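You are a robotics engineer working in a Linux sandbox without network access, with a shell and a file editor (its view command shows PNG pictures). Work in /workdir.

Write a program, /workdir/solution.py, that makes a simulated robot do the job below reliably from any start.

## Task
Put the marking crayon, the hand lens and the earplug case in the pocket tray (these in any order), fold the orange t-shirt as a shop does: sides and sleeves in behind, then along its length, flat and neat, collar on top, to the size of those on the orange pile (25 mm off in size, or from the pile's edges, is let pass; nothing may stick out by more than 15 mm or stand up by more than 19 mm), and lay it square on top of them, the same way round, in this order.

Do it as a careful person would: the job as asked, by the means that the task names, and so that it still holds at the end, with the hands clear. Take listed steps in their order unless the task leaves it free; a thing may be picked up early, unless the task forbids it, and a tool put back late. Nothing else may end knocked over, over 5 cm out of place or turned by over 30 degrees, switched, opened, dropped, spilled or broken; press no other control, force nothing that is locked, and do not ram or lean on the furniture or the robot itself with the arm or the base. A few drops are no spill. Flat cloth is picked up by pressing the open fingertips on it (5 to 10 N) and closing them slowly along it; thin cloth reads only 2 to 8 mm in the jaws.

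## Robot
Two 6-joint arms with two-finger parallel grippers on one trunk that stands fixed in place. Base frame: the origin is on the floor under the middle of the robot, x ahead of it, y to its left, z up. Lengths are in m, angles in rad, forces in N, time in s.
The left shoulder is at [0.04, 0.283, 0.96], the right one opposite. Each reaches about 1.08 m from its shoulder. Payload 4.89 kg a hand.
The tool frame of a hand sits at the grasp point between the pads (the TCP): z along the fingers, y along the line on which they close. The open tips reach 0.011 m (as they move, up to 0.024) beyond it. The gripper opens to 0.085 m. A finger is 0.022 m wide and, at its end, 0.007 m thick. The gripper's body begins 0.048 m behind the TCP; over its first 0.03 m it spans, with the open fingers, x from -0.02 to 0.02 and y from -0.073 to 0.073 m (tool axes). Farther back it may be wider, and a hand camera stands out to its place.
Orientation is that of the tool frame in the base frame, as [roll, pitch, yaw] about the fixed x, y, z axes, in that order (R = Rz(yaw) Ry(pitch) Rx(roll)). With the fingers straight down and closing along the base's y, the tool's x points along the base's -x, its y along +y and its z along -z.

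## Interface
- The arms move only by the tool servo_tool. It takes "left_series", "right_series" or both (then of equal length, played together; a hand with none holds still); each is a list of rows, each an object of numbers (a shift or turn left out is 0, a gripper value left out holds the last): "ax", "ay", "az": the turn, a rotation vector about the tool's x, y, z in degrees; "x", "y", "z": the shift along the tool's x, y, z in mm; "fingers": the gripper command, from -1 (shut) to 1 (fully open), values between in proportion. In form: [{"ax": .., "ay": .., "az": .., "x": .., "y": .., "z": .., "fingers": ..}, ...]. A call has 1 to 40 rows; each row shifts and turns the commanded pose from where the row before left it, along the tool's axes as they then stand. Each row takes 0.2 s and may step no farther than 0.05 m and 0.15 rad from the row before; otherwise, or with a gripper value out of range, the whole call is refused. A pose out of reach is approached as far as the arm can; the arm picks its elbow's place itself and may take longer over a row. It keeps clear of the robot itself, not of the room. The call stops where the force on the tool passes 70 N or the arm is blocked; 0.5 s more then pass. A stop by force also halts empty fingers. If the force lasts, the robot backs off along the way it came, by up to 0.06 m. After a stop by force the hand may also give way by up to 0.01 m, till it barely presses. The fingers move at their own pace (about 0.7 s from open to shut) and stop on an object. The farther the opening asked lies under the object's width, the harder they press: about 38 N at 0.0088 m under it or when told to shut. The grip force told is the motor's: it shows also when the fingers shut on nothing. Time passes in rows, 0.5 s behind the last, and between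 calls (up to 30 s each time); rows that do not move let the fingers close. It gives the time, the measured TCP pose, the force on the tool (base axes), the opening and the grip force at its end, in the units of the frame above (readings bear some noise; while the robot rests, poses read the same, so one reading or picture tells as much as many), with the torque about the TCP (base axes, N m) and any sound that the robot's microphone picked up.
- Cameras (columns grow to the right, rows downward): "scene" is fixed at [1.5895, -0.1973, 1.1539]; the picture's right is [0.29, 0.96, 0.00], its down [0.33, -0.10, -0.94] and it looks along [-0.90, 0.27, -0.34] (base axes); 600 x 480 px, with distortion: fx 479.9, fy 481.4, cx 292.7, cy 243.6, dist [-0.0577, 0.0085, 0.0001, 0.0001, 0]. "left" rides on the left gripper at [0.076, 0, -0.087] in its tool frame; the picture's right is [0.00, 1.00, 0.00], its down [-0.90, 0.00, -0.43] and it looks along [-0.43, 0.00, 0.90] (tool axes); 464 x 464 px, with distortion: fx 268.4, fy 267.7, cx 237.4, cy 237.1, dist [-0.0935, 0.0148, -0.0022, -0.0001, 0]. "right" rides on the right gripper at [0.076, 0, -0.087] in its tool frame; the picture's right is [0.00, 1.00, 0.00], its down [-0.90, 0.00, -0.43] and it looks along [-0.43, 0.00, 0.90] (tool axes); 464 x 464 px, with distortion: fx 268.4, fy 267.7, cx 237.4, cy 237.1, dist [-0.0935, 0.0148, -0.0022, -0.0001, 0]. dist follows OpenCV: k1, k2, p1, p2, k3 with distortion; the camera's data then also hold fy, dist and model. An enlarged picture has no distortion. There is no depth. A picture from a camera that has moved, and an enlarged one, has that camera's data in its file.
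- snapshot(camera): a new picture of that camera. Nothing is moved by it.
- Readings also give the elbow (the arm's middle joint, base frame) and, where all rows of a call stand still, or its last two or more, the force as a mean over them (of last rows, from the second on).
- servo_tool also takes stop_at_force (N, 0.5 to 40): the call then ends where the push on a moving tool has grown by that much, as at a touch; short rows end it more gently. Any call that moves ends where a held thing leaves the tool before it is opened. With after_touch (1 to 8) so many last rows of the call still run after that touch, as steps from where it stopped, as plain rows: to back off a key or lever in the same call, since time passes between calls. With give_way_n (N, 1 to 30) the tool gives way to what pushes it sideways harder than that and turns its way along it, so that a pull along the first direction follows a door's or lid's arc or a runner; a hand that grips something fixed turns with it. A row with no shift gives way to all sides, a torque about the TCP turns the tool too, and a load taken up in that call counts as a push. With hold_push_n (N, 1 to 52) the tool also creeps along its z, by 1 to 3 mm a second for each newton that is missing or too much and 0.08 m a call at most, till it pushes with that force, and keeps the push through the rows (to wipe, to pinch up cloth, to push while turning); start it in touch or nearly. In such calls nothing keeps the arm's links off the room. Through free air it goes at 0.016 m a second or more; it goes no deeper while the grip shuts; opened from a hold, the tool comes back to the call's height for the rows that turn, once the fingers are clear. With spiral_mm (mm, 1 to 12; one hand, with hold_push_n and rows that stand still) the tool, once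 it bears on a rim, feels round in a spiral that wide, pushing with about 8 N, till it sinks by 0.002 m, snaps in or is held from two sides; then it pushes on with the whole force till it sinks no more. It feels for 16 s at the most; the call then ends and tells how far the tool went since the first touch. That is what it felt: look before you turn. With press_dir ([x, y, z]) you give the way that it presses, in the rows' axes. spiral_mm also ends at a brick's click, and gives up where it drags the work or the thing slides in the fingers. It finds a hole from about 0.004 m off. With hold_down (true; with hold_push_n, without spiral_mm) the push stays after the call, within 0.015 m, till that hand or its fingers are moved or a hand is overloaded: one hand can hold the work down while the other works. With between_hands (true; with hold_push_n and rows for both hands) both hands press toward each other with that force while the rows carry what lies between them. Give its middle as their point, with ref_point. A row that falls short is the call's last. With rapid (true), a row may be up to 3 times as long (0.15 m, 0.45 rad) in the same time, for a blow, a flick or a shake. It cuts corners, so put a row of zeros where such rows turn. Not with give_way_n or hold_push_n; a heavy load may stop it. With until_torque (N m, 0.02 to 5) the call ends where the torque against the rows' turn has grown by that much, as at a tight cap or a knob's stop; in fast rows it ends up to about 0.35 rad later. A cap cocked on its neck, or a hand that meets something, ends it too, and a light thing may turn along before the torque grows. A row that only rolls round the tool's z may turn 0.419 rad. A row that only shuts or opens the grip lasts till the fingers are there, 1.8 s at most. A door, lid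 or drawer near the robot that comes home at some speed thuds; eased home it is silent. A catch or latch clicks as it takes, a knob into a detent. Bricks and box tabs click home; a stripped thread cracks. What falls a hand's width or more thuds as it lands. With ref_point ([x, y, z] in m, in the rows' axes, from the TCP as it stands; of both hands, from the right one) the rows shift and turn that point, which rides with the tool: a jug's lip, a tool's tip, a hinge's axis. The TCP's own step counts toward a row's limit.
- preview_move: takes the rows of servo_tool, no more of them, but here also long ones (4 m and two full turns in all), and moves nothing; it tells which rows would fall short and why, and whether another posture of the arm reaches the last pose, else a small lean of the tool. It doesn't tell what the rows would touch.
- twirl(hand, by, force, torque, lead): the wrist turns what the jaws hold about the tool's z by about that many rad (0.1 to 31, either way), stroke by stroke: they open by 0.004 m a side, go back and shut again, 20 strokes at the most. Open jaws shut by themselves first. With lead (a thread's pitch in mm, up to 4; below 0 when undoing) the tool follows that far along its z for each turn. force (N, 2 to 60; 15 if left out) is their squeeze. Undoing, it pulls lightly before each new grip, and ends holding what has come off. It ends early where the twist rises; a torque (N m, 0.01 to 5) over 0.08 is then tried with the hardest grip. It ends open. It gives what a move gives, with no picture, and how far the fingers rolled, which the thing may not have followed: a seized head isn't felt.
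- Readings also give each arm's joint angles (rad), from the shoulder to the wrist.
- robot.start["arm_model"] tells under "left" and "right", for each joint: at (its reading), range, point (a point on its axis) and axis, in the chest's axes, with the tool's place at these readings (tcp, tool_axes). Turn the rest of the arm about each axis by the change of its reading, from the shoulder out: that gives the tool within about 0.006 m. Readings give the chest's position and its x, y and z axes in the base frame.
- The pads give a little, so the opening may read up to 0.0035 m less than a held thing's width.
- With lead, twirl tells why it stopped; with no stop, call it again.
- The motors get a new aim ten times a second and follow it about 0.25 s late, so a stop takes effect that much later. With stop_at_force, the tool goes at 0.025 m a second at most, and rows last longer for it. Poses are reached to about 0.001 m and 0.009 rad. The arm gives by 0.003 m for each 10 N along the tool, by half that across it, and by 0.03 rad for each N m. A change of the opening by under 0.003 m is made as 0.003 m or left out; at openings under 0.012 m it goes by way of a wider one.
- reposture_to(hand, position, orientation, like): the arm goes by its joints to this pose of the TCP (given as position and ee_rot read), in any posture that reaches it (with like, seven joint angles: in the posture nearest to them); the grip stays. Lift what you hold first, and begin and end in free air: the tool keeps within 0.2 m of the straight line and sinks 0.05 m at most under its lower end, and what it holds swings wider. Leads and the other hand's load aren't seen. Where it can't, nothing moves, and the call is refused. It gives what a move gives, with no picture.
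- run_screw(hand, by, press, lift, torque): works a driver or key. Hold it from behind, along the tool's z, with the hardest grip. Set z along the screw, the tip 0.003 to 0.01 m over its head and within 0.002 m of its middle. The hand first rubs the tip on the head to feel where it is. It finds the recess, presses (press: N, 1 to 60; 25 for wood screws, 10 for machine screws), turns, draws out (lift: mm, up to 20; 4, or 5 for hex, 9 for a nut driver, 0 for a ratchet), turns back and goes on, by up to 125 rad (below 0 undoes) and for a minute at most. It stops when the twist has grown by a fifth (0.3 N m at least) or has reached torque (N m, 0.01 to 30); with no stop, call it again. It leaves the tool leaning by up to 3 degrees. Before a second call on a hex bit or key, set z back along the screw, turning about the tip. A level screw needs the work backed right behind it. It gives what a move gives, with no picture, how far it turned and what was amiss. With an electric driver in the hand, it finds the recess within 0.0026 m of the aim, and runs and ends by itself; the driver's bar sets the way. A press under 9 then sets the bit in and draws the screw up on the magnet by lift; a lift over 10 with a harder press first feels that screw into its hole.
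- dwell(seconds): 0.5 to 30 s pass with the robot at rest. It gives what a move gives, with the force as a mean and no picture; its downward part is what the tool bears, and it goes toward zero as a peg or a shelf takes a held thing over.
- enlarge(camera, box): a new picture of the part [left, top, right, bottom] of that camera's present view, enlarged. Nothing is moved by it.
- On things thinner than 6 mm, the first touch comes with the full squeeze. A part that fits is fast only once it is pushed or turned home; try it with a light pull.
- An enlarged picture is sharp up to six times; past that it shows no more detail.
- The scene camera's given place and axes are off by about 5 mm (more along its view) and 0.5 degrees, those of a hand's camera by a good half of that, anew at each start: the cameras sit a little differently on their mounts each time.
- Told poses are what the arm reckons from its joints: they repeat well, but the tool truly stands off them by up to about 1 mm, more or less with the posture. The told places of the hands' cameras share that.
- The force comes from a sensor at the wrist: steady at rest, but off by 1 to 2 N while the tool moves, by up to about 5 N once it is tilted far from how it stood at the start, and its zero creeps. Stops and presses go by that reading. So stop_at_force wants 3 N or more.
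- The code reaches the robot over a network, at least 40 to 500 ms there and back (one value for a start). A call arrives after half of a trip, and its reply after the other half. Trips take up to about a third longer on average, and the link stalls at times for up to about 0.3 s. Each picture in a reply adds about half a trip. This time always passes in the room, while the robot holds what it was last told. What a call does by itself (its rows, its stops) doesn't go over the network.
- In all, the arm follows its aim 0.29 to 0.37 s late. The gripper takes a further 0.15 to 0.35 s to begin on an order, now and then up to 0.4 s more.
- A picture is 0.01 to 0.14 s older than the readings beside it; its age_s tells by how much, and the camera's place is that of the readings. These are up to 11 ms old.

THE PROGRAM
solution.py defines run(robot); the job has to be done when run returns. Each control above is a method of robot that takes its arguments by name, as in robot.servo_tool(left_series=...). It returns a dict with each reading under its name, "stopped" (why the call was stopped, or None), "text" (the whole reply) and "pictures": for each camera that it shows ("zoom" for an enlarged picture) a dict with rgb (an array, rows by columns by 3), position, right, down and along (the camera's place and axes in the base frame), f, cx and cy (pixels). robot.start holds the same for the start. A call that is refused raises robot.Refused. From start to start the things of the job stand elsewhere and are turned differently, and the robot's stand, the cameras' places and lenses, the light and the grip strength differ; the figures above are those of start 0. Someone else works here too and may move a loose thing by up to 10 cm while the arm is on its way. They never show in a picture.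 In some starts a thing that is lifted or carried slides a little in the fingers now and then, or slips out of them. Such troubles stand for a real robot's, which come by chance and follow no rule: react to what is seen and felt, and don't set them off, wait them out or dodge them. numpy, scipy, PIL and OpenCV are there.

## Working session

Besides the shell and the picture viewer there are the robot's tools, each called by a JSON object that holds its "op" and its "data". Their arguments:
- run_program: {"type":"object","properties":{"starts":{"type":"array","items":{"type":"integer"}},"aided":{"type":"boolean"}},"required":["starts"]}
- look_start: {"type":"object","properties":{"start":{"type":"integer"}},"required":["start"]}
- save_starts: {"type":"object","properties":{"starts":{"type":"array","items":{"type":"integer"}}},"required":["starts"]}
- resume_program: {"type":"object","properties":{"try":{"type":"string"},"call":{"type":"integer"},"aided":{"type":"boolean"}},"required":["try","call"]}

Start 0 reads:
time: 0.0
left_position: [0.6518, 0.1983, 0.9954]
left_ee_rot: [-3.142, 0.0, 3.142]
left_wrist_force: [0.0, 0.0, 0.0]
left_torque: [0.0, 0.0, 0.0]
left_finger_gap: 0.0851
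left_grip_force: 0.0
left_joint angles: [0.145, 0.349, 0.0, 1.539, 1.888, 1.571, 0.145]
left_elbow: [0.2021, 0.392, 1.359]
right_position: [0.5285, -0.2868, 1.0015]
right_ee_rot: [-3.142, 0.0, 3.141]
right_wrist_force: [0.0, 0.0, 0.0]
right_torque: [0.0, 0.0, 0.0]
right_finger_gap: 0.0851
right_grip_force: 0.1
right_joint angles: [-0.002, 0.005, 0.0, 1.934, 1.941, 1.571, -0.002]
right_elbow: [0.0618, -0.4131, 1.3849]
chest position: [-0.0002, 0.0001, 0.9602]
chest axes: [[1.0, 0.0, 0.0], [0.0, 1.0, 0.0], [0.0, 0.0, 1.0]]
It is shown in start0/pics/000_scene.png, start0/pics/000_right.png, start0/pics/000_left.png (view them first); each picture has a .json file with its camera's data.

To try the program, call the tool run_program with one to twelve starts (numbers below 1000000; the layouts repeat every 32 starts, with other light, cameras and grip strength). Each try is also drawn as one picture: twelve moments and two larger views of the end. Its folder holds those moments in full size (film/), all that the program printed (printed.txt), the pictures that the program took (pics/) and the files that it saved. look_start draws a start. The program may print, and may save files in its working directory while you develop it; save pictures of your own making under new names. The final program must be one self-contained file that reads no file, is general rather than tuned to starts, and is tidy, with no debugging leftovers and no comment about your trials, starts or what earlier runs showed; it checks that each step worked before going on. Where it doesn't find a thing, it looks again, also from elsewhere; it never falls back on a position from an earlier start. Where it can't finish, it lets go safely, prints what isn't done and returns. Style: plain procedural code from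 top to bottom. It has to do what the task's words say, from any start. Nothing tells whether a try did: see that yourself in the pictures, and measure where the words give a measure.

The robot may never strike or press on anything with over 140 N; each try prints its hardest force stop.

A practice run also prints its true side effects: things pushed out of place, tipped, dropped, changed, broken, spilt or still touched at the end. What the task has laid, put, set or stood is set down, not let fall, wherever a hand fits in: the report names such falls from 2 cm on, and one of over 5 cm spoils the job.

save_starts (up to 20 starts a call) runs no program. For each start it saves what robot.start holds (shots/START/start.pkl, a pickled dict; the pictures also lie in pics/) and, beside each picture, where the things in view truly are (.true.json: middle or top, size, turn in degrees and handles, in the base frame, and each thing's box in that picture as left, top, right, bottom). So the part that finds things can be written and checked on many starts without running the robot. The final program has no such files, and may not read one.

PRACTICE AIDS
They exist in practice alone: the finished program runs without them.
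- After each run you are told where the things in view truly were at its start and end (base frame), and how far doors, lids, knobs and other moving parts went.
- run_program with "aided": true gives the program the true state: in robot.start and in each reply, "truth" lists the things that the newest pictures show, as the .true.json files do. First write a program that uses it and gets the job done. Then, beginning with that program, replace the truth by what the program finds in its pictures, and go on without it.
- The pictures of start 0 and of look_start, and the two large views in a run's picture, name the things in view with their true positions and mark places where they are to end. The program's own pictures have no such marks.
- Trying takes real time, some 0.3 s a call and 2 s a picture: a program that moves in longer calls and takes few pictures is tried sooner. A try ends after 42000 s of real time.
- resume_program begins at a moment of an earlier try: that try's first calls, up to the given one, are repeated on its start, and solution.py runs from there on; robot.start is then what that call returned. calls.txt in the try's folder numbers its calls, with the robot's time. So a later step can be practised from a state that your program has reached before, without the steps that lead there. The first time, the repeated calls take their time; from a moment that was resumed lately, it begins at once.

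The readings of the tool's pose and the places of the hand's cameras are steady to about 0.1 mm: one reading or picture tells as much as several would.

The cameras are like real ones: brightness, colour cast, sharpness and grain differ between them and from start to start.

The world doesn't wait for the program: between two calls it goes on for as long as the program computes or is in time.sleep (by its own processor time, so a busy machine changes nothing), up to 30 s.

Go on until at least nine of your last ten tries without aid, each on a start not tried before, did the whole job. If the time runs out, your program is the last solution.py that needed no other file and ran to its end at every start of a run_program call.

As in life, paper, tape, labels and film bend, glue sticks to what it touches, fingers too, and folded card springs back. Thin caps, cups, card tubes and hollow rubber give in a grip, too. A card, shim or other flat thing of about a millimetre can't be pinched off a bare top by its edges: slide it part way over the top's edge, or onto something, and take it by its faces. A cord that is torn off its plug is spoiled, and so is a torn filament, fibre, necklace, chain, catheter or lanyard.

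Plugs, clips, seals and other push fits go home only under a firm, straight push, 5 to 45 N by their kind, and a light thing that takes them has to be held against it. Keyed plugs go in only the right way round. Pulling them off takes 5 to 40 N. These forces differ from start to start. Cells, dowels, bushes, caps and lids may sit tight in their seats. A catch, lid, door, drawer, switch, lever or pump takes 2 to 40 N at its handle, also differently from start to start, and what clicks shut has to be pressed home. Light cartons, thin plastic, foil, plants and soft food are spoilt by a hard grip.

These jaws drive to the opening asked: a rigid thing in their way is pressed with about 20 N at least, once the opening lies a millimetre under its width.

```bash
cd /workdir; ls -laR . | head -50; cat start0/pics/*.json; nproc; free -g; python3 -c "import cv2, scipy, numpy; print(cv2.__version__, scipy.__version__, numpy.__version__)"
```

```text
.:
total 16
drwxr-xr-x  4 agent agent 4096 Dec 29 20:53 .
drwxr-xr-x 22 root  root  4096 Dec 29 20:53 ..
drwxr-xr-x  2 agent agent 4096 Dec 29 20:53 pics
drwxr-xr-x  3 agent agent 4096 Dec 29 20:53 start0

./pics:
total 8
drwxr-xr-x 2 agent agent 4096 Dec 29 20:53 .
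drwxr-xr-x 4 agent agent 4096 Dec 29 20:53 ..

./start0:
total 12
drwxr-xr-x 3 agent agent 4096 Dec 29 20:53 .
drwxr-xr-x 4 agent agent 4096 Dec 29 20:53 ..
drwxr-xr-x 2 agent agent 4096 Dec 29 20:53 pics

./start0/pics:
total 896
drwxr-xr-x 2 agent agent   4096 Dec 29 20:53 .
drwxr-xr-x 3 agent agent   4096 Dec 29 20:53 ..
-rw-r--r-- 1 agent agent    270 Jan  1  1970 000_left.json
-rw-r--r-- 1 agent agent 232018 Jan  1  1970 000_left.png
-rw-r--r-- 1 agent agent    276 Jan  1  1970 000_right.json
-rw-r--r-- 1 agent agent 281887 Jan  1  1970 000_right.png
-rw-r--r-- 1 agent agent    275 Jan  1  1970 000_scene.json
-rw-r--r-- 1 agent agent 377006 Jan  1  1970 000_scene.png
{"position": [0.5755, 0.1987, 1.083], "right": [0.0006, 1.0, 0.0009], "down": [0.9028, -0.0009, 0.43], "along": [0.43, 0.0005, -0.9028], "f": 268.4, "cx": 237.4, "cy": 237.1, "fy": 267.7, "dist": [-0.0935, 0.0148, -0.0022, -0.0001, 0], "model": "radial", "age_s": 0.033}{"position": [0.4525, -0.2872, 1.0882], "right": [0.0003, 1.0, 0.0013], "down": [0.9026, -0.0009, 0.4305], "along": [0.4305, 0.0011, -0.9026], "f": 268.4, "cx": 237.4, "cy": 237.1, "fy": 267.7, "dist": [-0.0935, 0.0148, -0.0022, -0.0001, 0], "model": "radial", "age_s": 0.016}{"position": [1.5895, -0.1973, 1.1539], "right": [0.2884, 0.9575, 0.0], "down": [0.3273, -0.0986, -0.9398], "along": [-0.8999, 0.271, -0.3418], "f": 479.9, "cx": 292.7, "cy": 243.6, "fy": 481.4, "dist": [-0.0577, 0.0085, 0.0001, 0.0001, 0], "model": "radial", "age_s": 0.048}2
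               total        used        free      shared  buff/cache   available
Mem:               3           0           3           0           0           3
Swap:              0           0           0
4.12.0 1.16.1 2.3.5
```

View /workdir/start0/pics/000_scene.png

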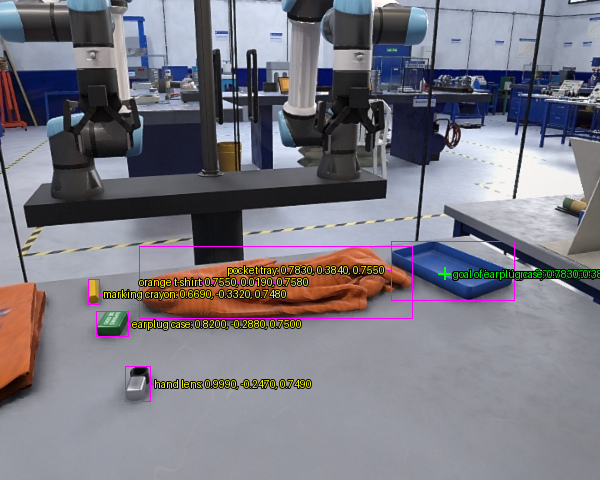

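View /workdir/start0/pics/000_right.png

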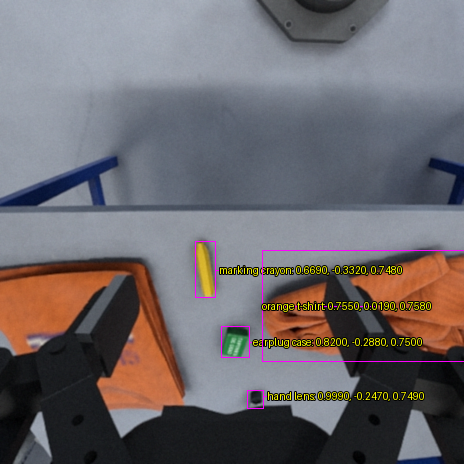

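View /workdir/start0/pics/000_left.png

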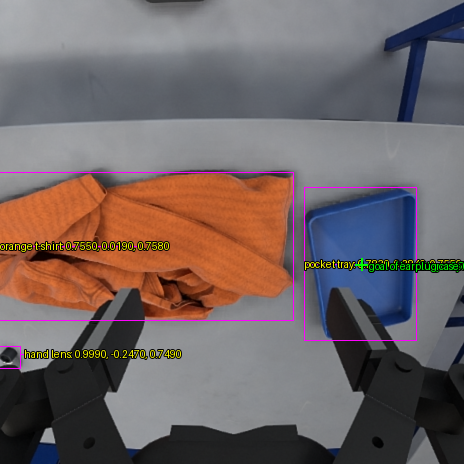

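{"op": "save_starts", "data": {"starts": [0,1,2,3,4,5,6,7,8,9,10,11,12,13,14,15]}}

```text
shots/0: start.pkl, pics/000_scene.true.json, pics/000_right.true.json, pics/000_left.true.json
shots/1: start.pkl, pics/000_scene.true.json, pics/000_right.true.json, pics/000_left.true.json
shots/2: start.pkl, pics/000_scene.true.json, pics/000_right.true.json, pics/000_left.true.json
shots/3: start.pkl, pics/000_scene.true.json, pics/000_right.true.json, pics/000_left.true.json
shots/4: start.pkl, pics/000_scene.true.json, pics/000_right.true.json, pics/000_left.true.json
shots/5: start.pkl, pics/000_scene.true.json, pics/000_right.true.json, pics/000_left.true.json
shots/6: start.pkl, pics/000_scene.true.json, pics/000_right.true.json, pics/000_left.true.json
shots/7: start.pkl, pics/000_scene.true.json, pics/000_right.true.json, pics/000_left.true.json
shots/8: start.pkl, pics/000_scene.true.json, pics/000_right.true.json, pics/000_left.true.json
shots/9: start.pkl, pics/000_scene.true.json, pics/000_right.true.json, pics/000_left.true.json
shots/10: start.pkl, pics/000_scene.true.json, pics/000_right.true.json, pics/000_left.true.json
shots/11: start.pkl, pics/000_scene.true.json, pics/000_right.true.json, pics/000_left.true.json
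shots/12: start.pkl, pics/000_scene.true.json, pics/000_right.true.json, pics/000_left.true.json
shots/13: start.pkl, pics/000_scene.true.json, pics/000_right.true.json, pics/000_left.true.json
shots/14: start.pkl, pics/000_scene.true.json, pics/000_right.true.json, pics/000_left.true.json
shots/15: start.pkl, pics/000_scene.true.json, pics/000_right.true.json, pics/000_left.true.json
```

{"op": "look_start", "data": {"start": 1}}

```text
time: 0.0
left_position: [0.5862, 0.1691, 1.0075]
left_ee_rot: [-3.142, 0.0, 3.14]
left_wrist_force: [0.0, 0.0, 0.0]
left_torque: [0.0, 0.0, 0.0]
left_finger_gap: 0.0852
left_grip_force: 0.0
left_joint angles: [0.213, 0.227, 0.0, 1.667, 1.894, 1.571, 0.211]
left_elbow: [0.152, 0.393, 1.3741]
right_position: [0.5848, -0.2264, 1.0697]
right_ee_rot: [3.142, 0.0, 3.14]
right_wrist_force: [0.0, 0.0, 0.0]
right_torque: [0.0, 0.0, 0.0]
right_finger_gap: 0.0852
right_grip_force: 0.0
right_joint angles: [0.112, 0.136, 0.0, 1.613, 1.749, 1.571, 0.113]
right_elbow: [0.1161, -0.4069, 1.3808]
chest position: [0.0001, 0.0001, 0.96]
chest axes: [[1.0, -0.0004, 0.0], [0.0004, 1.0, 0.0], [0.0, 0.0, 1.0]]
pictures: runs/002_start1/pics/000_scene.png, runs/002_start1/pics/000_right.png, runs/002_start1/pics/000_left.png
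```

{"op": "save_starts", "data": {"starts": [16,17,18,19,20,21,22,23,24,25,26,27,28,29,30,31]}}

```text
shots/16: start.pkl, pics/000_scene.true.json, pics/000_right.true.json, pics/000_left.true.json
shots/17: start.pkl, pics/000_scene.true.json, pics/000_right.true.json, pics/000_left.true.json
shots/18: start.pkl, pics/000_scene.true.json, pics/000_right.true.json, pics/000_left.true.json
shots/19: start.pkl, pics/000_scene.true.json, pics/000_right.true.json, pics/000_left.true.json
shots/20: start.pkl, pics/000_scene.true.json, pics/000_right.true.json, pics/000_left.true.json
shots/21: start.pkl, pics/000_scene.true.json, pics/000_right.true.json, pics/000_left.true.json
shots/22: start.pkl, pics/000_scene.true.json, pics/000_right.true.json, pics/000_left.true.json
shots/23: start.pkl, pics/000_scene.true.json, pics/000_right.true.json, pics/000_left.true.json
shots/24: start.pkl, pics/000_scene.true.json, pics/000_right.true.json, pics/000_left.true.json
shots/25: start.pkl, pics/000_scene.true.json, pics/000_right.true.json, pics/000_left.true.json
shots/26: start.pkl, pics/000_scene.true.json, pics/000_right.true.json, pics/000_left.true.json
shots/27: start.pkl, pics/000_scene.true.json, pics/000_right.true.json, pics/000_left.true.json
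shots/28: start.pkl, pics/000_scene.true.json, pics/000_right.true.json, pics/000_left.true.json
shots/29: start.pkl, pics/000_scene.true.json, pics/000_right.true.json, pics/000_left.true.json
shots/30: start.pkl, pics/000_scene.true.json, pics/000_right.true.json, pics/000_left.true.json
shots/31: start.pkl, pics/000_scene.true.json, pics/000_right.true.json, pics/000_left.true.json
```

```bash
cd /workdir; ls shots/0 shots/0/pics; cat shots/0/pics/*.true.json; python3 -c "
import pickle
s=pickle.load(open('shots/0/start.pkl','rb'))
for k,v in s.items():
    if k!='pictures': print(k, ':', v)
print({k:{a:(b if a!='rgb' else b.shape) for a,b in v.items()} for k,v in s['pictures'].items()})
"; pip list 2>/dev/null; which gcc g++ cc clang
```

```text
shots/0:
pics
start.pkl

shots/0/pics:
000_left.json
000_left.png
000_left.true.json
000_right.json
000_right.png
000_right.true.json
000_scene.json
000_scene.png
000_scene.true.json
{"time_s": 0.0, "things": [{"name": "marking crayon", "centre": [0.669, -0.332, 0.748], "size": [0.019, 0.09, 0.016], "yaw": -85.0, "tilt": 0, "foot_top_z": [0.74, 0.756]}, {"name": "pocket tray", "top": [0.783, 0.384, 0.744], "size": [0.134, 0.214], "yaw": -75.0}, {"name": "hand lens", "centre": [0.999, -0.247, 0.749], "size": [0.025, 0.055, 0.018], "yaw": -101.0, "tilt": 0, "foot_top_z": [0.74, 0.758], "box": [-2, 346, 20, 368]}, {"name": "earplug case", "centre": [0.82, -0.288, 0.75], "size": [0.055, 0.038, 0.02], "yaw": -13.0, "tilt": 0, "foot_top_z": [0.74, 0.76]}, {"name": "orange t-shirt", "centre": [0.755, 0.019, 0.758], "corners": [[0.72, -0.233, 0.764], [0.778, -0.234, 0.769], [0.825, 0.267, 0.75], [0.644, 0.268, 0.75]], "top_z": 0.807, "own_corners": [[0.799, 0.279, 0.742], [0.816, 0.214, 0.742], [0.855, 0.137, 0.773], [0.681, 0.019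, 0.768]], "lies_open": 0.28, "neck": [0.793, -0.131, 0.755], "box": [-15, 172, 293, 320]}, {"name": "pocket tray", "centre": [0.783, 0.384, 0.755], "size": [0.14, 0.22, 0.03], "yaw": -75.0, "tilt": 0, "foot_top_z": [0.74, 0.77], "box": [304, 187, 416, 340]}]}{"time_s": 0.0, "things": [{"name": "marking crayon", "centre": [0.669, -0.332, 0.748], "size": [0.019, 0.09, 0.016], "yaw": -85.0, "tilt": 0, "foot_top_z": [0.74, 0.756], "box": [195, 241, 215, 297]}, {"name": "pocket tray", "top": [0.783, 0.384, 0.744], "size": [0.134, 0.214], "yaw": -75.0}, {"name": "hand lens", "centre": [0.999, -0.247, 0.749], "size": [0.025, 0.055, 0.018], "yaw": -101.0, "tilt": 0, "foot_top_z": [0.74, 0.758], "box": [247, 390, 263, 408]}, {"name": "earplug case", "centre": [0.82, -0.288, 0.75], "size": [0.055, 0.038, 0.02], "yaw": -13.0, "tilt": 0, "foot_top_z": [0.74, 0.76], "box": [221, 326, 249, 357]}, {"name": "orange t-shirt", "centre": [0.755, 0.019, 0.758], "corners": [[0.72, -0.233, 0.764], [0.778, -0.234, 0.769], [0.825, 0.267, 0.75], [0.644, 0.268, 0.75]], "top_z": 0.807, "own_corners": [[0.799, 0.279, 0.742], [0.816, 0.214, 0.742], [0.855, 0.137, 0.773], [0.681, 0.019, 0.768]], "lies_open": 0.28, "neck": [0.793, -0.131, 0.755], "box": [262, 250, 490, 361]}, {"name": "pocket tray", "centre": [0.783, 0.384, 0.755], "size": [0.14, 0.22, 0.03], "yaw": -75.0, "tilt": 0, "foot_top_z": [0.74, 0.77]}]}{"time_s": 0.0, "things": [{"name": "marking crayon", "centre": [0.669, -0.332, 0.748], "size": [0.019, 0.09, 0.016], "yaw": -85.0, "tilt": 0, "foot_top_z": [0.74, 0.756], "box": [88, 279, 99, 304]}, {"name": "pocket tray", "top": [0.783, 0.384, 0.744], "size": [0.134, 0.214], "yaw": -75.0}, {"name": "hand lens", "centre": [0.999, -0.247, 0.749], "size": [0.025, 0.055, 0.018], "yaw": -101.0,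 "tilt": 0, "foot_top_z": [0.74, 0.758], "box": [125, 366, 150, 401]}, {"name": "earplug case", "centre": [0.82, -0.288, 0.75], "size": [0.055, 0.038, 0.02], "yaw": -13.0, "tilt": 0, "foot_top_z": [0.74, 0.76], "box": [96, 311, 128, 336]}, {"name": "orange t-shirt", "centre": [0.755, 0.019, 0.758], "corners": [[0.72, -0.233, 0.764], [0.778, -0.234, 0.769], [0.825, 0.267, 0.75], [0.644, 0.268, 0.75]], "top_z": 0.807, "own_corners": [[0.799, 0.279, 0.742], [0.816, 0.214, 0.742], [0.855, 0.137, 0.773], [0.681, 0.019, 0.768]], "lies_open": 0.28, "neck": [0.793, -0.131, 0.755], "box": [139, 246, 412, 318]}, {"name": "pocket tray", "centre": [0.783, 0.384, 0.755], "size": [0.14, 0.22, 0.03], "yaw": -75.0, "tilt": 0, "foot_top_z": [0.74, 0.77], "box": [391, 241, 514, 300]}]}stopped : None
text : time: 0.0
left_position: [0.6518, 0.1983, 0.9954]
left_ee_rot: [-3.142, 0.0, 3.142]
left_wrist_force: [0.0, 0.0, 0.0]
left_torque: [0.0, 0.0, 0.0]
left_finger_gap: 0.0851
left_grip_force: 0.0
left_joint angles: [0.145, 0.349, 0.0, 1.539, 1.888, 1.571, 0.145]
left_elbow: [0.2021, 0.392, 1.359]
right_position: [0.5285, -0.2868, 1.0015]
right_ee_rot: [-3.142, 0.0, 3.141]
right_wrist_force: [0.0, 0.0, 0.0]
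right_torque: [0.0, 0.0, 0.0]
right_finger_gap: 0.0851
right_grip_force: 0.1
right_joint angles: [-0.002, 0.005, 0.0, 1.934, 1.941, 1.571, -0.002]
right_elbow: [0.0618, -0.4131, 1.3849]
chest position: [-0.0002, 0.0001, 0.9602]
chest axes: [[1.0, 0.0, 0.0], [0.0, 1.0, 0.0], [0.0, 0.0, 1.0]]
time : 0.0
left_position : [0.6518, 0.1983, 0.9954]
left_ee_rot : [-3.142, 0.0, 3.142]
left_wrist_force : [0.0, 0.0, 0.0]
left_torque : [0.0, 0.0, 0.0]
left_finger_gap : 0.0851
left_grip_force : 0.0
left_joint angles : [0.145, 0.349, 0.0, 1.539, 1.888, 1.571, 0.145]
left_elbow : [0.2021, 0.392, 1.359]
right_position : [0.5285, -0.2868, 1.0015]
right_ee_rot : [-3.142, 0.0, 3.141]
right_wrist_force : [0.0, 0.0, 0.0]
right_torque : [0.0, 0.0, 0.0]
right_finger_gap : 0.0851
right_grip_force : 0.1
right_joint angles : [-0.002, 0.005, 0.0, 1.934, 1.941, 1.571, -0.002]
right_elbow : [0.0618, -0.4131, 1.3849]
chest position : [-0.0002, 0.0001, 0.9602]
chest axes : [[1.0, 0.0, 0.0], [0.0, 1.0, 0.0], [0.0, 0.0, 1.0]]
arm_model : {'left': {'at': [0.14451, 0.34819, 0.0, 1.53938, 1.88775, 1.57045, 0.14434], 'range': [[-2.96706, 2.96706], [-1.65806, 1.95477], [0.0, 0.0], [0.03491, 2.86234], [-1.15192, 4.76475], [-2.96706, 2.96706], [-3.05433, 3.05433]], 'point': [[0.06, 0.42, 0.0], [0.0401, 0.2834, 0.0], [0.0401, 0.2834, 0.0], [0.2025, 0.3922, 0.3995], [0.5711, 0.3385, 0.2774], [0.5528, 0.2128, 0.2774], [0.6518, 0.1984, 0.1774]], 'axis': [[0.0, 0.0, -1.0], [0.1441, 0.9896, 0.0], [0.0, 0.0, 0.0], [0.1441, 0.9896, 0.0], [-0.1441, -0.9896, 0.0], [0.9896, -0.1441, 0.0001], [-0.0001, 0.0003, 1.0]], 'slides': [False, False, False, False, False, False, False], 'tcp': [0.6518, 0.1984, 0.0354], 'tool_axes': [[-1.0, 0.0002, -0.0001], [0.0002, 1.0, -0.0003], [0.0001, -0.0003, -1.0]]}, 'right': {'at': [-0.00175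, 0.00576, 0.0, 1.9347, 1.94116, 1.57045, -0.00192], 'range': [[-2.96706, 2.96706], [-1.65806, 1.95477], [0.0, 0.0], [0.03491, 2.86234], [-1.15192, 4.76475], [-2.96706, 2.96706], [-3.05433, 3.05433]], 'point': [[0.06, -0.42, 0.0], [0.0602, -0.282, 0.0], [0.0602, -0.282, 0.0], [0.0625, -0.413, 0.425], [0.428, -0.4137, 0.2834], [0.4282, -0.2867, 0.2834], [0.5283, -0.2868, 0.1834]], 'axis': [[0.0, 0.0, 1.0], [0.0018, 1.0, 0.0], [0.0, 0.0, 0.0], [0.0018, 1.0, 0.0], [-0.0018, -1.0, 0.0], [-1.0, 0.0018, -0.0007], [0.0007, 0.0003, -1.0]], 'slides': [False, False, False, False, False, False, False], 'tcp': [0.5284, -0.2868, 0.0414], 'tool_axes': [[-1.0, -0.0001, -0.0007], [-0.0001, 1.0, 0.0003], [0.0007, 0.0003, -1.0]]}}
{'scene': {'position': array([ 1.5895, -0.1973,  1.1539]), 'right': array([0.2884, 0.9575, 0.    ]), 'down': array([ 0.3273, -0.0986, -0.9398]), 'along': array([-0.8999,  0.271 , -0.3418]), 'f': 479.9, 'cx': 292.7, 'cy': 243.6, 'fy': 481.4, 'dist': array([-0.0577,  0.0085,  0.0001,  0.0001,  0.    ]), 'model': 'radial', 'age_s': 0.048, 'rgb': (480, 600, 3)}, 'right': {'position': array([ 0.4525, -0.2872,  1.0882]), 'right': array([3.0e-04, 1.0e+00, 1.3e-03]), 'down': array([ 9.026e-01, -9.000e-04,  4.305e-01]), 'along': array([ 0.4305,  0.0011, -0.9026]), 'f': 268.4, 'cx': 237.4, 'cy': 237.1, 'fy': 267.7, 'dist': array([-0.0935,  0.0148, -0.0022, -0.0001,  0.    ]), 'model': 'radial', 'age_s': 0.016, 'rgb': (464, 464, 3)}, 'left': {'position': array([0.5755, 0.1987, 1.083 ]), 'right': array([6.e-04, 1.e+00, 9.e-04]), 'down': array([ 9.028e-01, -9.000e-04,  4.300e-01]), 'along': array([ 4.300e-01,  5.000e-04, -9.028e-01]), 'f': 268.4, 'cx': 237.4, 'cy': 237.1, 'fy': 267.7, 'dist': array([-0.0935,  0.0148, -0.0022, -0.0001,  0.    ]), 'model': 'radial', 'age_s': 0.033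, 'rgb': (464, 464, 3)}}which: no gcc in (/usr/local/sbin:/usr/local/bin:/usr/sbin:/usr/bin:/sbin:/bin)
which: no g++ in (/usr/local/sbin:/usr/local/bin:/usr/sbin:/usr/bin:/sbin:/bin)
which: no cc in (/usr/local/sbin:/usr/local/bin:/usr/sbin:/usr/bin:/sbin:/bin)
which: no clang in (/usr/local/sbin:/usr/local/bin:/usr/sbin:/usr/bin:/sbin:/bin)
```

View /workdir/tmp/scene0.png

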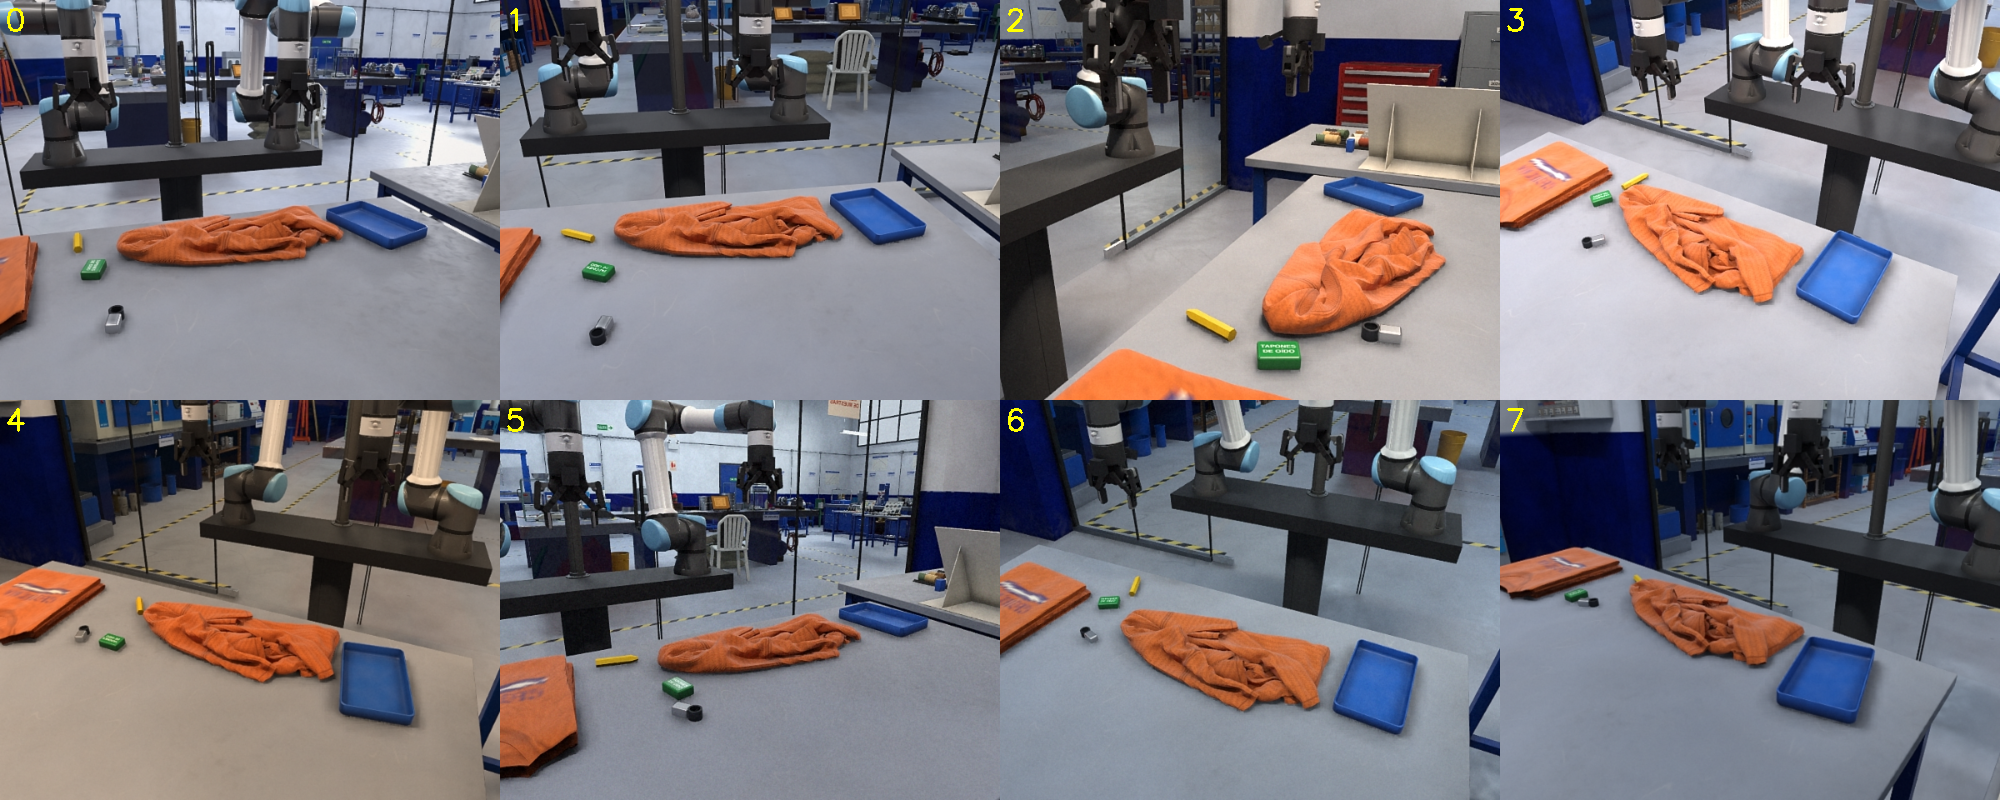

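```bash
cd /workdir; python3 - <<'E'
import json,pickle,numpy as np
names={}
for i in range(32):
    s=pickle.load(open(f'/workdir/shots/{i}/start.pkl','rb'))
    T={}
    for c in ['scene','left','right']:
        for t in json.load(open(f'/workdir/shots/{i}/pics/000_{c}.true.json'))['things']:
            if 'centre' in t: T[t['name']]=t
            names[t['name']]=t
    t=T['orange t-shirt']
    oc=np.array(t['own_corners'])
    d=np.array(t['neck'])-t['centre']
    print(i, s['pictures']['scene']['position'], 'shirt',t['centre'],t['lies_open'],t['top_z'],round(np.degrees(np.arctan2(d[1],d[0]))), 'tray',T['pocket tray']['centre'][:2],T['pocket tray']['yaw'], [T[n]['centre'][:2] if n in T else None for n in ['marking crayon','hand lens','earplug case']])
    for n,t in T.items():
        if n not in ['marking crayon','hand lens','earplug case','pocket tray','orange t-shirt']: print('     ',t)
E
```

```text
0 [ 1.5895 -0.1973  1.1539] shirt [0.755, 0.019, 0.758] 0.28 0.807 -76 tray [0.783, 0.384] -75.0 [[0.669, -0.332], [0.999, -0.247], [0.82, -0.288]]
1 [ 1.6593 -0.0544  1.2645] shirt [0.785, 0.069, 0.758] 0.28 0.807 -79 tray [0.79, 0.437] -81.0 [[0.757, -0.277], [1.082, -0.188], [0.914, -0.211]]
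2 [ 0.9776 -0.7682  1.1338] shirt [0.836, 0.035, 0.758] 0.28 0.807 -86 tray [0.789, 0.451] -117.0 [[0.684, -0.238], [0.913, -0.162], [0.801, -0.269]]
      {'name': 'folded orange t-shirt', 'centre': [0.805, -0.504, 0.749], 'size': [0.286, 0.372, 0.02], 'yaw': -94.0, 'tilt': 0, 'foot_top_z': [0.736, 0.762], 'box': [28, 149, 203, 324]}
3 [1.3301 0.298  1.4087] shirt [0.775, -0.167, 0.758] 0.28 0.807 -83 tray [0.715, 0.202] -95.0 [[0.669, -0.456], [0.917, -0.369], [0.784, -0.479]]
4 [1.5294 0.2734 1.3066] shirt [0.805, -0.083, 0.758] 0.28 0.807 -73 tray [0.83, 0.268] -80.0 [[0.772, -0.4], [0.957, -0.44], [0.954, -0.344]]Traceback (most recent call last):
  File "<stdin>", line 13, in <module>
KeyError: 'pocket tray'
```

View /workdir/tmp/scene1.png

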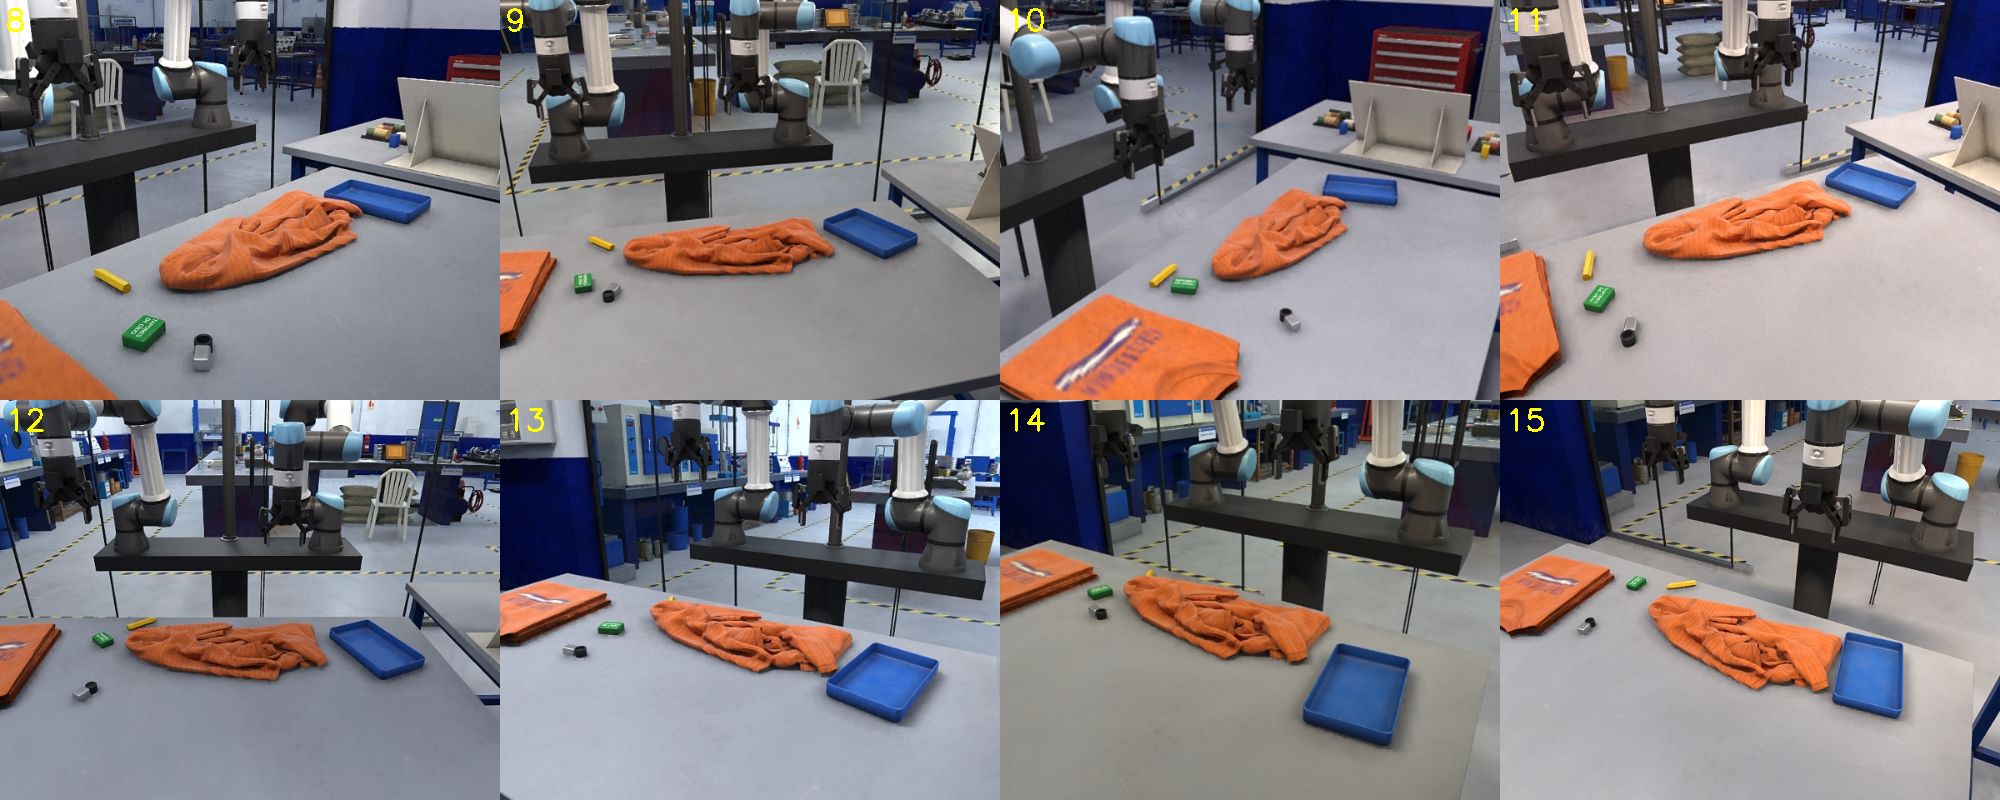

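```bash
cd /workdir; python3 - <<'E'
import json,pickle,numpy as np
names={}
for i in range(32):
    s=pickle.load(open(f'/workdir/shots/{i}/start.pkl','rb'))
    T={}
    for c in ['scene','left','right']:
        for t in json.load(open(f'/workdir/shots/{i}/pics/000_{c}.true.json'))['things']:
            if 'centre' in t: T[t['name']]=t
            names[t['name']]=t
    t=T['orange t-shirt']
    oc=np.array(t['own_corners'])
    d=np.array(t['neck'])-t['centre']
    tr=T.get('pocket tray',{'centre':[0,0],'yaw':0})
    print(i, s['pictures']['scene']['position'].round(2), 'sh',t['centre'][:2],t['lies_open'],t['top_z'],round(np.degrees(np.arctan2(d[1],d[0]))), 'tray',tr['centre'][:2],tr['yaw'], [T[n]['centre'][:2] if n in T else None for n in ['marking crayon','hand lens','earplug case']])
    for n,t in T.items():
        if n not in ['marking crayon','hand lens','earplug case','pocket tray','orange t-shirt']: print('     ',t)
E
```

```text
0 [ 1.59 -0.2   1.15] sh [0.755, 0.019] 0.28 0.807 -76 tray [0.783, 0.384] -75.0 [[0.669, -0.332], [0.999, -0.247], [0.82, -0.288]]
1 [ 1.66 -0.05  1.26] sh [0.785, 0.069] 0.28 0.807 -79 tray [0.79, 0.437] -81.0 [[0.757, -0.277], [1.082, -0.188], [0.914, -0.211]]
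2 [ 0.98 -0.77  1.13] sh [0.836, 0.035] 0.28 0.807 -86 tray [0.789, 0.451] -117.0 [[0.684, -0.238], [0.913, -0.162], [0.801, -0.269]]
      {'name': 'folded orange t-shirt', 'centre': [0.805, -0.504, 0.749], 'size': [0.286, 0.372, 0.02], 'yaw': -94.0, 'tilt': 0, 'foot_top_z': [0.736, 0.762], 'box': [28, 149, 203, 324]}
3 [1.33 0.3  1.41] sh [0.775, -0.167] 0.28 0.807 -83 tray [0.715, 0.202] -95.0 [[0.669, -0.456], [0.917, -0.369], [0.784, -0.479]]
4 [1.53 0.27 1.31] sh [0.805, -0.083] 0.28 0.807 -73 tray [0.83, 0.268] -80.0 [[0.772, -0.4], [0.957, -0.44], [0.954, -0.344]]
5 [ 1.51 -0.19  1.1 ] sh [0.772, 0.305] 0.28 0.807 -78 tray [0, 0] 0 [[0.685, -0.029], [0.959, 0.025], [0.875, 0.041]]
      {'name': 'folded orange t-shirt', 'centre': [0.824, -0.281, 0.749], 'size': [0.286, 0.372, 0.02], 'yaw': -97.0, 'tilt': 0, 'foot_top_z': [0.736, 0.762], 'box': [43, 219, 212, 371]}
6 [1.48 0.35 1.4 ] sh [0.878, 0.019] 0.28 0.807 -75 tray [0, 0] 0 [[0.717, -0.33], [0.95, -0.302], [0.82, -0.343]]
      {'name': 'folded orange t-shirt', 'centre': [0.963, -0.583, 0.749], 'size': [0.286, 0.372, 0.02], 'yaw': -99.0, 'tilt': 0, 'foot_top_z': [0.736, 0.762], 'box': [-3, 206, 182, 379]}
7 [1.36 0.58 1.19] sh [0.749, -0.094] 0.28 0.807 -77 tray [0.768, 0.293] -74.0 [[0.691, -0.407], [0.879, -0.386], [0.877, -0.456]]
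8 [ 1.34 -0.81  1.14] sh [0.792, -0.133] 0.28 0.807 -75 tray [0.852, 0.2] -88.0 [[0.701, -0.443], [0.954, -0.47], [0.866, -0.497]]
9 [ 1.91 -0.21  1.37] sh [0.796, 0.012] 0.28 0.807 -78 tray [0, 0] 0 [[0.686, -0.306], [0.929, -0.278], [0.879, -0.34]]
10 [ 1.33 -0.98  1.37] sh [0.811, 0.061] 0.28 0.807 -78 tray [0, 0] 0 [[0.678, -0.254], [0.989, -0.251], [0.745, -0.267]]
      {'name': 'folded orange t-shirt', 'centre': [0.827, -0.522, 0.749], 'size': [0.286, 0.372, 0.02], 'yaw': -90.0, 'tilt': 0, 'foot_top_z': [0.736, 0.762], 'box': [-15, 181, 157, 362]}
11 [ 1.47 -0.46  1.3 ] sh [0.741, -0.042] 0.28 0.807 -80 tray [0.742, 0.347] -69.0 [[0.707, -0.424], [0.938, -0.396], [0.83, -0.425]]
      {'name': 'folded orange t-shirt', 'centre': [0.813, -0.647, 0.749], 'size': [0.286, 0.372, 0.02], 'yaw': -91.0, 'tilt': 0, 'foot_top_z': [0.736, 0.762], 'box': [-6, 149, 183, 323]}
12 [1.59 0.05 1.28] sh [0.772, 0.005] 0.28 0.807 -78 tray [0.781, 0.4] -68.0 [[0.636, -0.243], [0.947, -0.296], [0.733, -0.328]]
      {'name': 'folded orange t-shirt', 'centre': [0.866, -0.587, 0.749], 'size': [0.286, 0.372, 0.02], 'yaw': -87.0, 'tilt': 0, 'foot_top_z': [0.736, 0.762], 'box': [22, 172, 206, 331]}
13 [1.54 0.46 1.15] sh [0.767, 0.023] 0.28 0.807 -77 tray [0.819, 0.378] -101.0 [[0.665, -0.256], [1.018, -0.244], [0.891, -0.265]]
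14 [1.47 0.65 1.23] sh [0.749, 0.106] 0.28 0.807 -75 tray [0.841, 0.492] -83.0 [[0.662, -0.17], [0.88, -0.125], [0.803, -0.204]]
      {'name': 'folded orange t-shirt', 'centre': [0.897, -0.452, 0.749], 'size': [0.286, 0.372, 0.02], 'yaw': -96.0, 'tilt': 0, 'foot_top_z': [0.736, 0.762], 'box': [2, 178, 188, 355]}
15 [1.42 0.38 1.37] sh [0.778, 0.022] 0.28 0.807 -75 tray [0.744, 0.358] -82.0 [[0.636, -0.243], [0.922, -0.345], [0.697, -0.37]]
16 [1.59 0.05 1.18] sh [0.799, -0.08] 0.28 0.807 -78 tray [0.721, 0.258] -95.0 [[0.724, -0.412], [0.946, -0.374], [0.865, -0.43]]
      {'name': 'folded orange t-shirt', 'centre': [0.872, -0.642, 0.749], 'size': [0.286, 0.372, 0.02], 'yaw': -99.0, 'tilt': 0, 'foot_top_z': [0.736, 0.762], 'box': [77, 250, 247, 379]}
17 [ 1.72 -0.12  1.07] sh [0.849, -0.101] 0.28 0.807 -71 tray [0, 0] 0 [[0.855, -0.375], [1.074, -0.37], [0.958, -0.363]]
18 [ 1.7  -0.18  1.09] sh [0.876, -0.108] 0.28 0.807 -80 tray [0, 0] 0 [[0.735, -0.413], [0.973, -0.438], [0.838, -0.444]]
      {'name': 'folded orange t-shirt', 'centre': [0.885, -0.675, 0.749], 'size': [0.286, 0.372, 0.02], 'yaw': -91.0, 'tilt': 0, 'foot_top_z': [0.736, 0.762], 'box': [-7, 227, 191, 383]}
19 [1.32 0.51 1.39] sh [0.772, -0.095] 0.28 0.807 -78 tray [0.742, 0.306] -80.0 [[0.646, -0.298], [0.932, -0.433], [0.915, -0.33]]
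20 [ 1.58 -0.56  1.27] sh [0.822, 0.011] 0.28 0.807 -75 tray [0, 0] 0 [[0.675, -0.275], [0.95, -0.335], [0.761, -0.33]]
21 [ 1.08 -0.82  1.28] sh [0.708, -0.086] 0.28 0.807 -78 tray [0.718, 0.303] -91.0 [[0.699, -0.433], [0.963, -0.411], [0.884, -0.333]]
22 [ 2.29 -0.16  1.86] sh [0.807, 0.067] 0.28 0.807 -80 tray [0.714, 0.455] -89.0 [[0.682, -0.239], [0.978, -0.162], [0.856, -0.241]]
23 [ 1.35 -0.67  1.11] sh [0.837, -0.032] 0.28 0.807 -74 tray [0, 0] 0 [[0.726, -0.3], [0.953, -0.381], [0.729, -0.383]]
24 [ 1.62 -0.18  1.48] sh [0.79, 0.014] 0.28 0.807 -77 tray [0, 0] 0 [[0.707, -0.298], [0.953, -0.342], [0.855, -0.235]]
25 [ 1.35 -0.61  1.25] sh [0.804, 0.015] 0.28 0.807 -78 tray [0, 0] 0 [[0.755, -0.351], [0.888, -0.211], [0.979, -0.302]]
26 [ 1.3  -0.69  1.18] sh [0.793, -0.058] 0.28 0.807 -75 tray [0.803, 0.347] -77.0 [[0.65, -0.301], [0.942, -0.383], [0.869, -0.326]]
27 [ 1.55 -0.15  1.4 ] sh [0.798, -0.037] 0.28 0.807 -72 tray [0.839, 0.319] -102.0 [[0.696, -0.321], [0.949, -0.253], [0.839, -0.414]]
28 [ 1.26 -0.89  1.12] sh [0.798, -0.137] 0.28 0.807 -80 tray [0, 0] 0 [[0.7, -0.448], [0.965, -0.41], [0.848, -0.476]]
29 [1.69 0.09 1.07] sh [0.825, 0.017] 0.28 0.807 -78 tray [0, 0] 0 [[0.665, -0.293], [0.848, -0.252], [0.839, -0.313]]
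      {'name': 'folded orange t-shirt', 'centre': [0.849, -0.546, 0.749], 'size': [0.286, 0.372, 0.02], 'yaw': -84.0, 'tilt': 0, 'foot_top_z': [0.736, 0.762], 'box': [-14, 159, 183, 333]}
30 [1.57 0.29 1.11] sh [0.771, -0.063] 0.28 0.807 -74 tray [0.761, 0.334] -97.0 [[0.663, -0.401], [0.955, -0.244], [0.859, -0.318]]
31 [ 1.57 -0.15  1.3 ] sh [0.794, 0.017] 0.28 0.807 -81 tray [0, 0] 0 [[0.643, -0.34], [0.957, -0.294], [0.808, -0.321]]
```

```bash
cd /workdir; mkdir -p dev; cat > dev/lib0.py <<'E'
import time, pickle, os
import numpy as np, cv2
from scipy.spatial.transform import Rotation as Rot

S = {}
DOWN = np.array([[-1., 0, 0], [0, 1, 0], [0, 0, -1]])

def init(robot):
    S['robot'] = robot; S['last'] = robot.start; S['n'] = 0; S['t0'] = time.time()

def pose(h):
    r = S['last']
    return np.array(r[h + '_position'], float), Rot.from_euler('xyz', r[h + '_ee_rot']).as_matrix()

def ori(yaw=0, lean=0, toward=0):
    """fingers down, turned by yaw (deg) about z, then the fingers lean by lean (deg) toward the heading toward (deg)"""
    a = np.radians(toward)
    ax = np.array([np.sin(a), -np.cos(a), 0])
    return Rot.from_rotvec(ax * np.radians(lean)).as_matrix() @ Rot.from_euler('z', yaw, degrees=True).as_matrix() @ DOWN

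def to_rows(h, poses, fingers=None):
    p, R = pose(h); rows = []
    for i, (q, Q) in enumerate(poses):
        d = R.T @ (np.array(q) - p) * 1000; w = np.degrees(Rot.from_matrix(R.T @ Q).as_rotvec())
        row = dict(x=d[0], y=d[1], z=d[2], ax=w[0], ay=w[1], az=w[2])
        row = {k: float(v) for k, v in row.items()}
        if fingers is not None:
            row['fingers'] = float(fingers[i] if np.ndim(fingers) else fingers)
        rows.append(row); p, R = np.array(q), Q
    return rows

def interp(a, b, n):
    w = Rot.from_matrix(a[1].T @ b[1]).as_rotvec()
    return [(a[0] + (np.array(b[0]) - a[0]) * t, a[1] @ Rot.from_rotvec(w * t).as_matrix()) for t in np.arange(1, n + 1) / n]

def nsteps(a, b, step, turn=0.14):
    return max(1, int(np.ceil(max(np.linalg.norm(np.array(b[0]) - a[0]) / step, Rot.from_matrix(a[1].T @ b[1]).magnitude() / turn))))

def servo(**kw):
    r = S['robot'].servo_tool(**kw); S['last'] = r
    if r['stopped']: print('STOPPED', r['stopped'])
    return r

def go(left=None, right=None, step=0.045, fl=None, fr=None, **kw):
    """left/right: list of (p, R) waypoints, same length"""
    W = {h: w for h, w in (('left', left), ('right', right)) if w is not None}
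    W = {h: ([w] if isinstance(w, tuple) else w) for h, w in W.items()}
    cur = {h: pose(h) for h in W}; P = {h: [] for h in W}
    for i in range(len(next(iter(W.values())))):
        nx = {h: (np.array(W[h][i][0], float), cur[h][1] if W[h][i][1] is None else W[h][i][1]) for h in W}
        n = max(nsteps(cur[h], nx[h], step) for h in W)
        for h in W: P[h] += interp(cur[h], nx[h], n)
        cur = nx
    N = len(next(iter(P.values())))
    for s in range(0, N, 40):
        r = servo(**{h + '_series': to_rows(h, P[h][s:s + 40], fl if h == 'left' else fr) for h in W}, **kw)
        if r['stopped']: break
    return r

def snap(cam, name=None, box=None):
    r = S['robot'].snapshot(camera=cam) if box is None else S['robot'].enlarge(camera=cam, box=box)
    pic = r['pictures'][cam if box is None else 'zoom']
    if name:
        pickle.dump((pic, r.get('truth')), open(name + '.pkl', 'wb'))
        cv2.imwrite(name + '.png', pic['rgb'][:, :, ::-1])
    return pic

def log(*a):
    print('[%.0f|%.1f]' % (time.time() - S['t0'], S['last']['time']), *a, flush=True)
E
cat dev/lib0.py > solution.py; cat >> solution.py <<'E'

def run(robot):
    init(robot)
    print(os.getcwd(), os.listdir('.'), [m for m in dir(robot) if not m.startswith('_')])
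    r = go(left=((0.62, 0.15, 1.25), ori()), right=((0.65, -0.5, 1.25), ori()))
    log(r['text'], r['pictures'].keys(), r.keys())
    snap('left', 'a_left'); snap('right', 'a_right')
    log('snap')
    snap('left', 'a_left_z', [60, 60, 360, 300]); snap('right', 'a_right_z', [100, 100, 340, 300])
    log('zoom')
    r = go(left=((0.62, 0.3, 1.35), ori(0, 25, 0)), right=((0.62, -0.4, 1.35), ori(0, 25, 0)))
    snap('left', 'b_left'); snap('right', 'b_right')
    log('b')
    r = go(left=((0.5, 0.5, 1.2), ori()), right=((0.5, -0.5, 1.2), ori()))
    r = go(left=((0.72, 0.1, 0.98), ori()), right=((0.78, -0.55, 1.05), ori()))
    snap('left', 'c_left_z', [0, 60, 464, 330]); snap('right', 'c_right_z', [0, 0, 464, 330])
    rows = to_rows('left', [((1.1, -0.5, 0.78), ori())])
    print(robot.preview_move(left_series=rows)['text'])
    print(S['last'].get('truth'))
E
```

```text
(no output)
```

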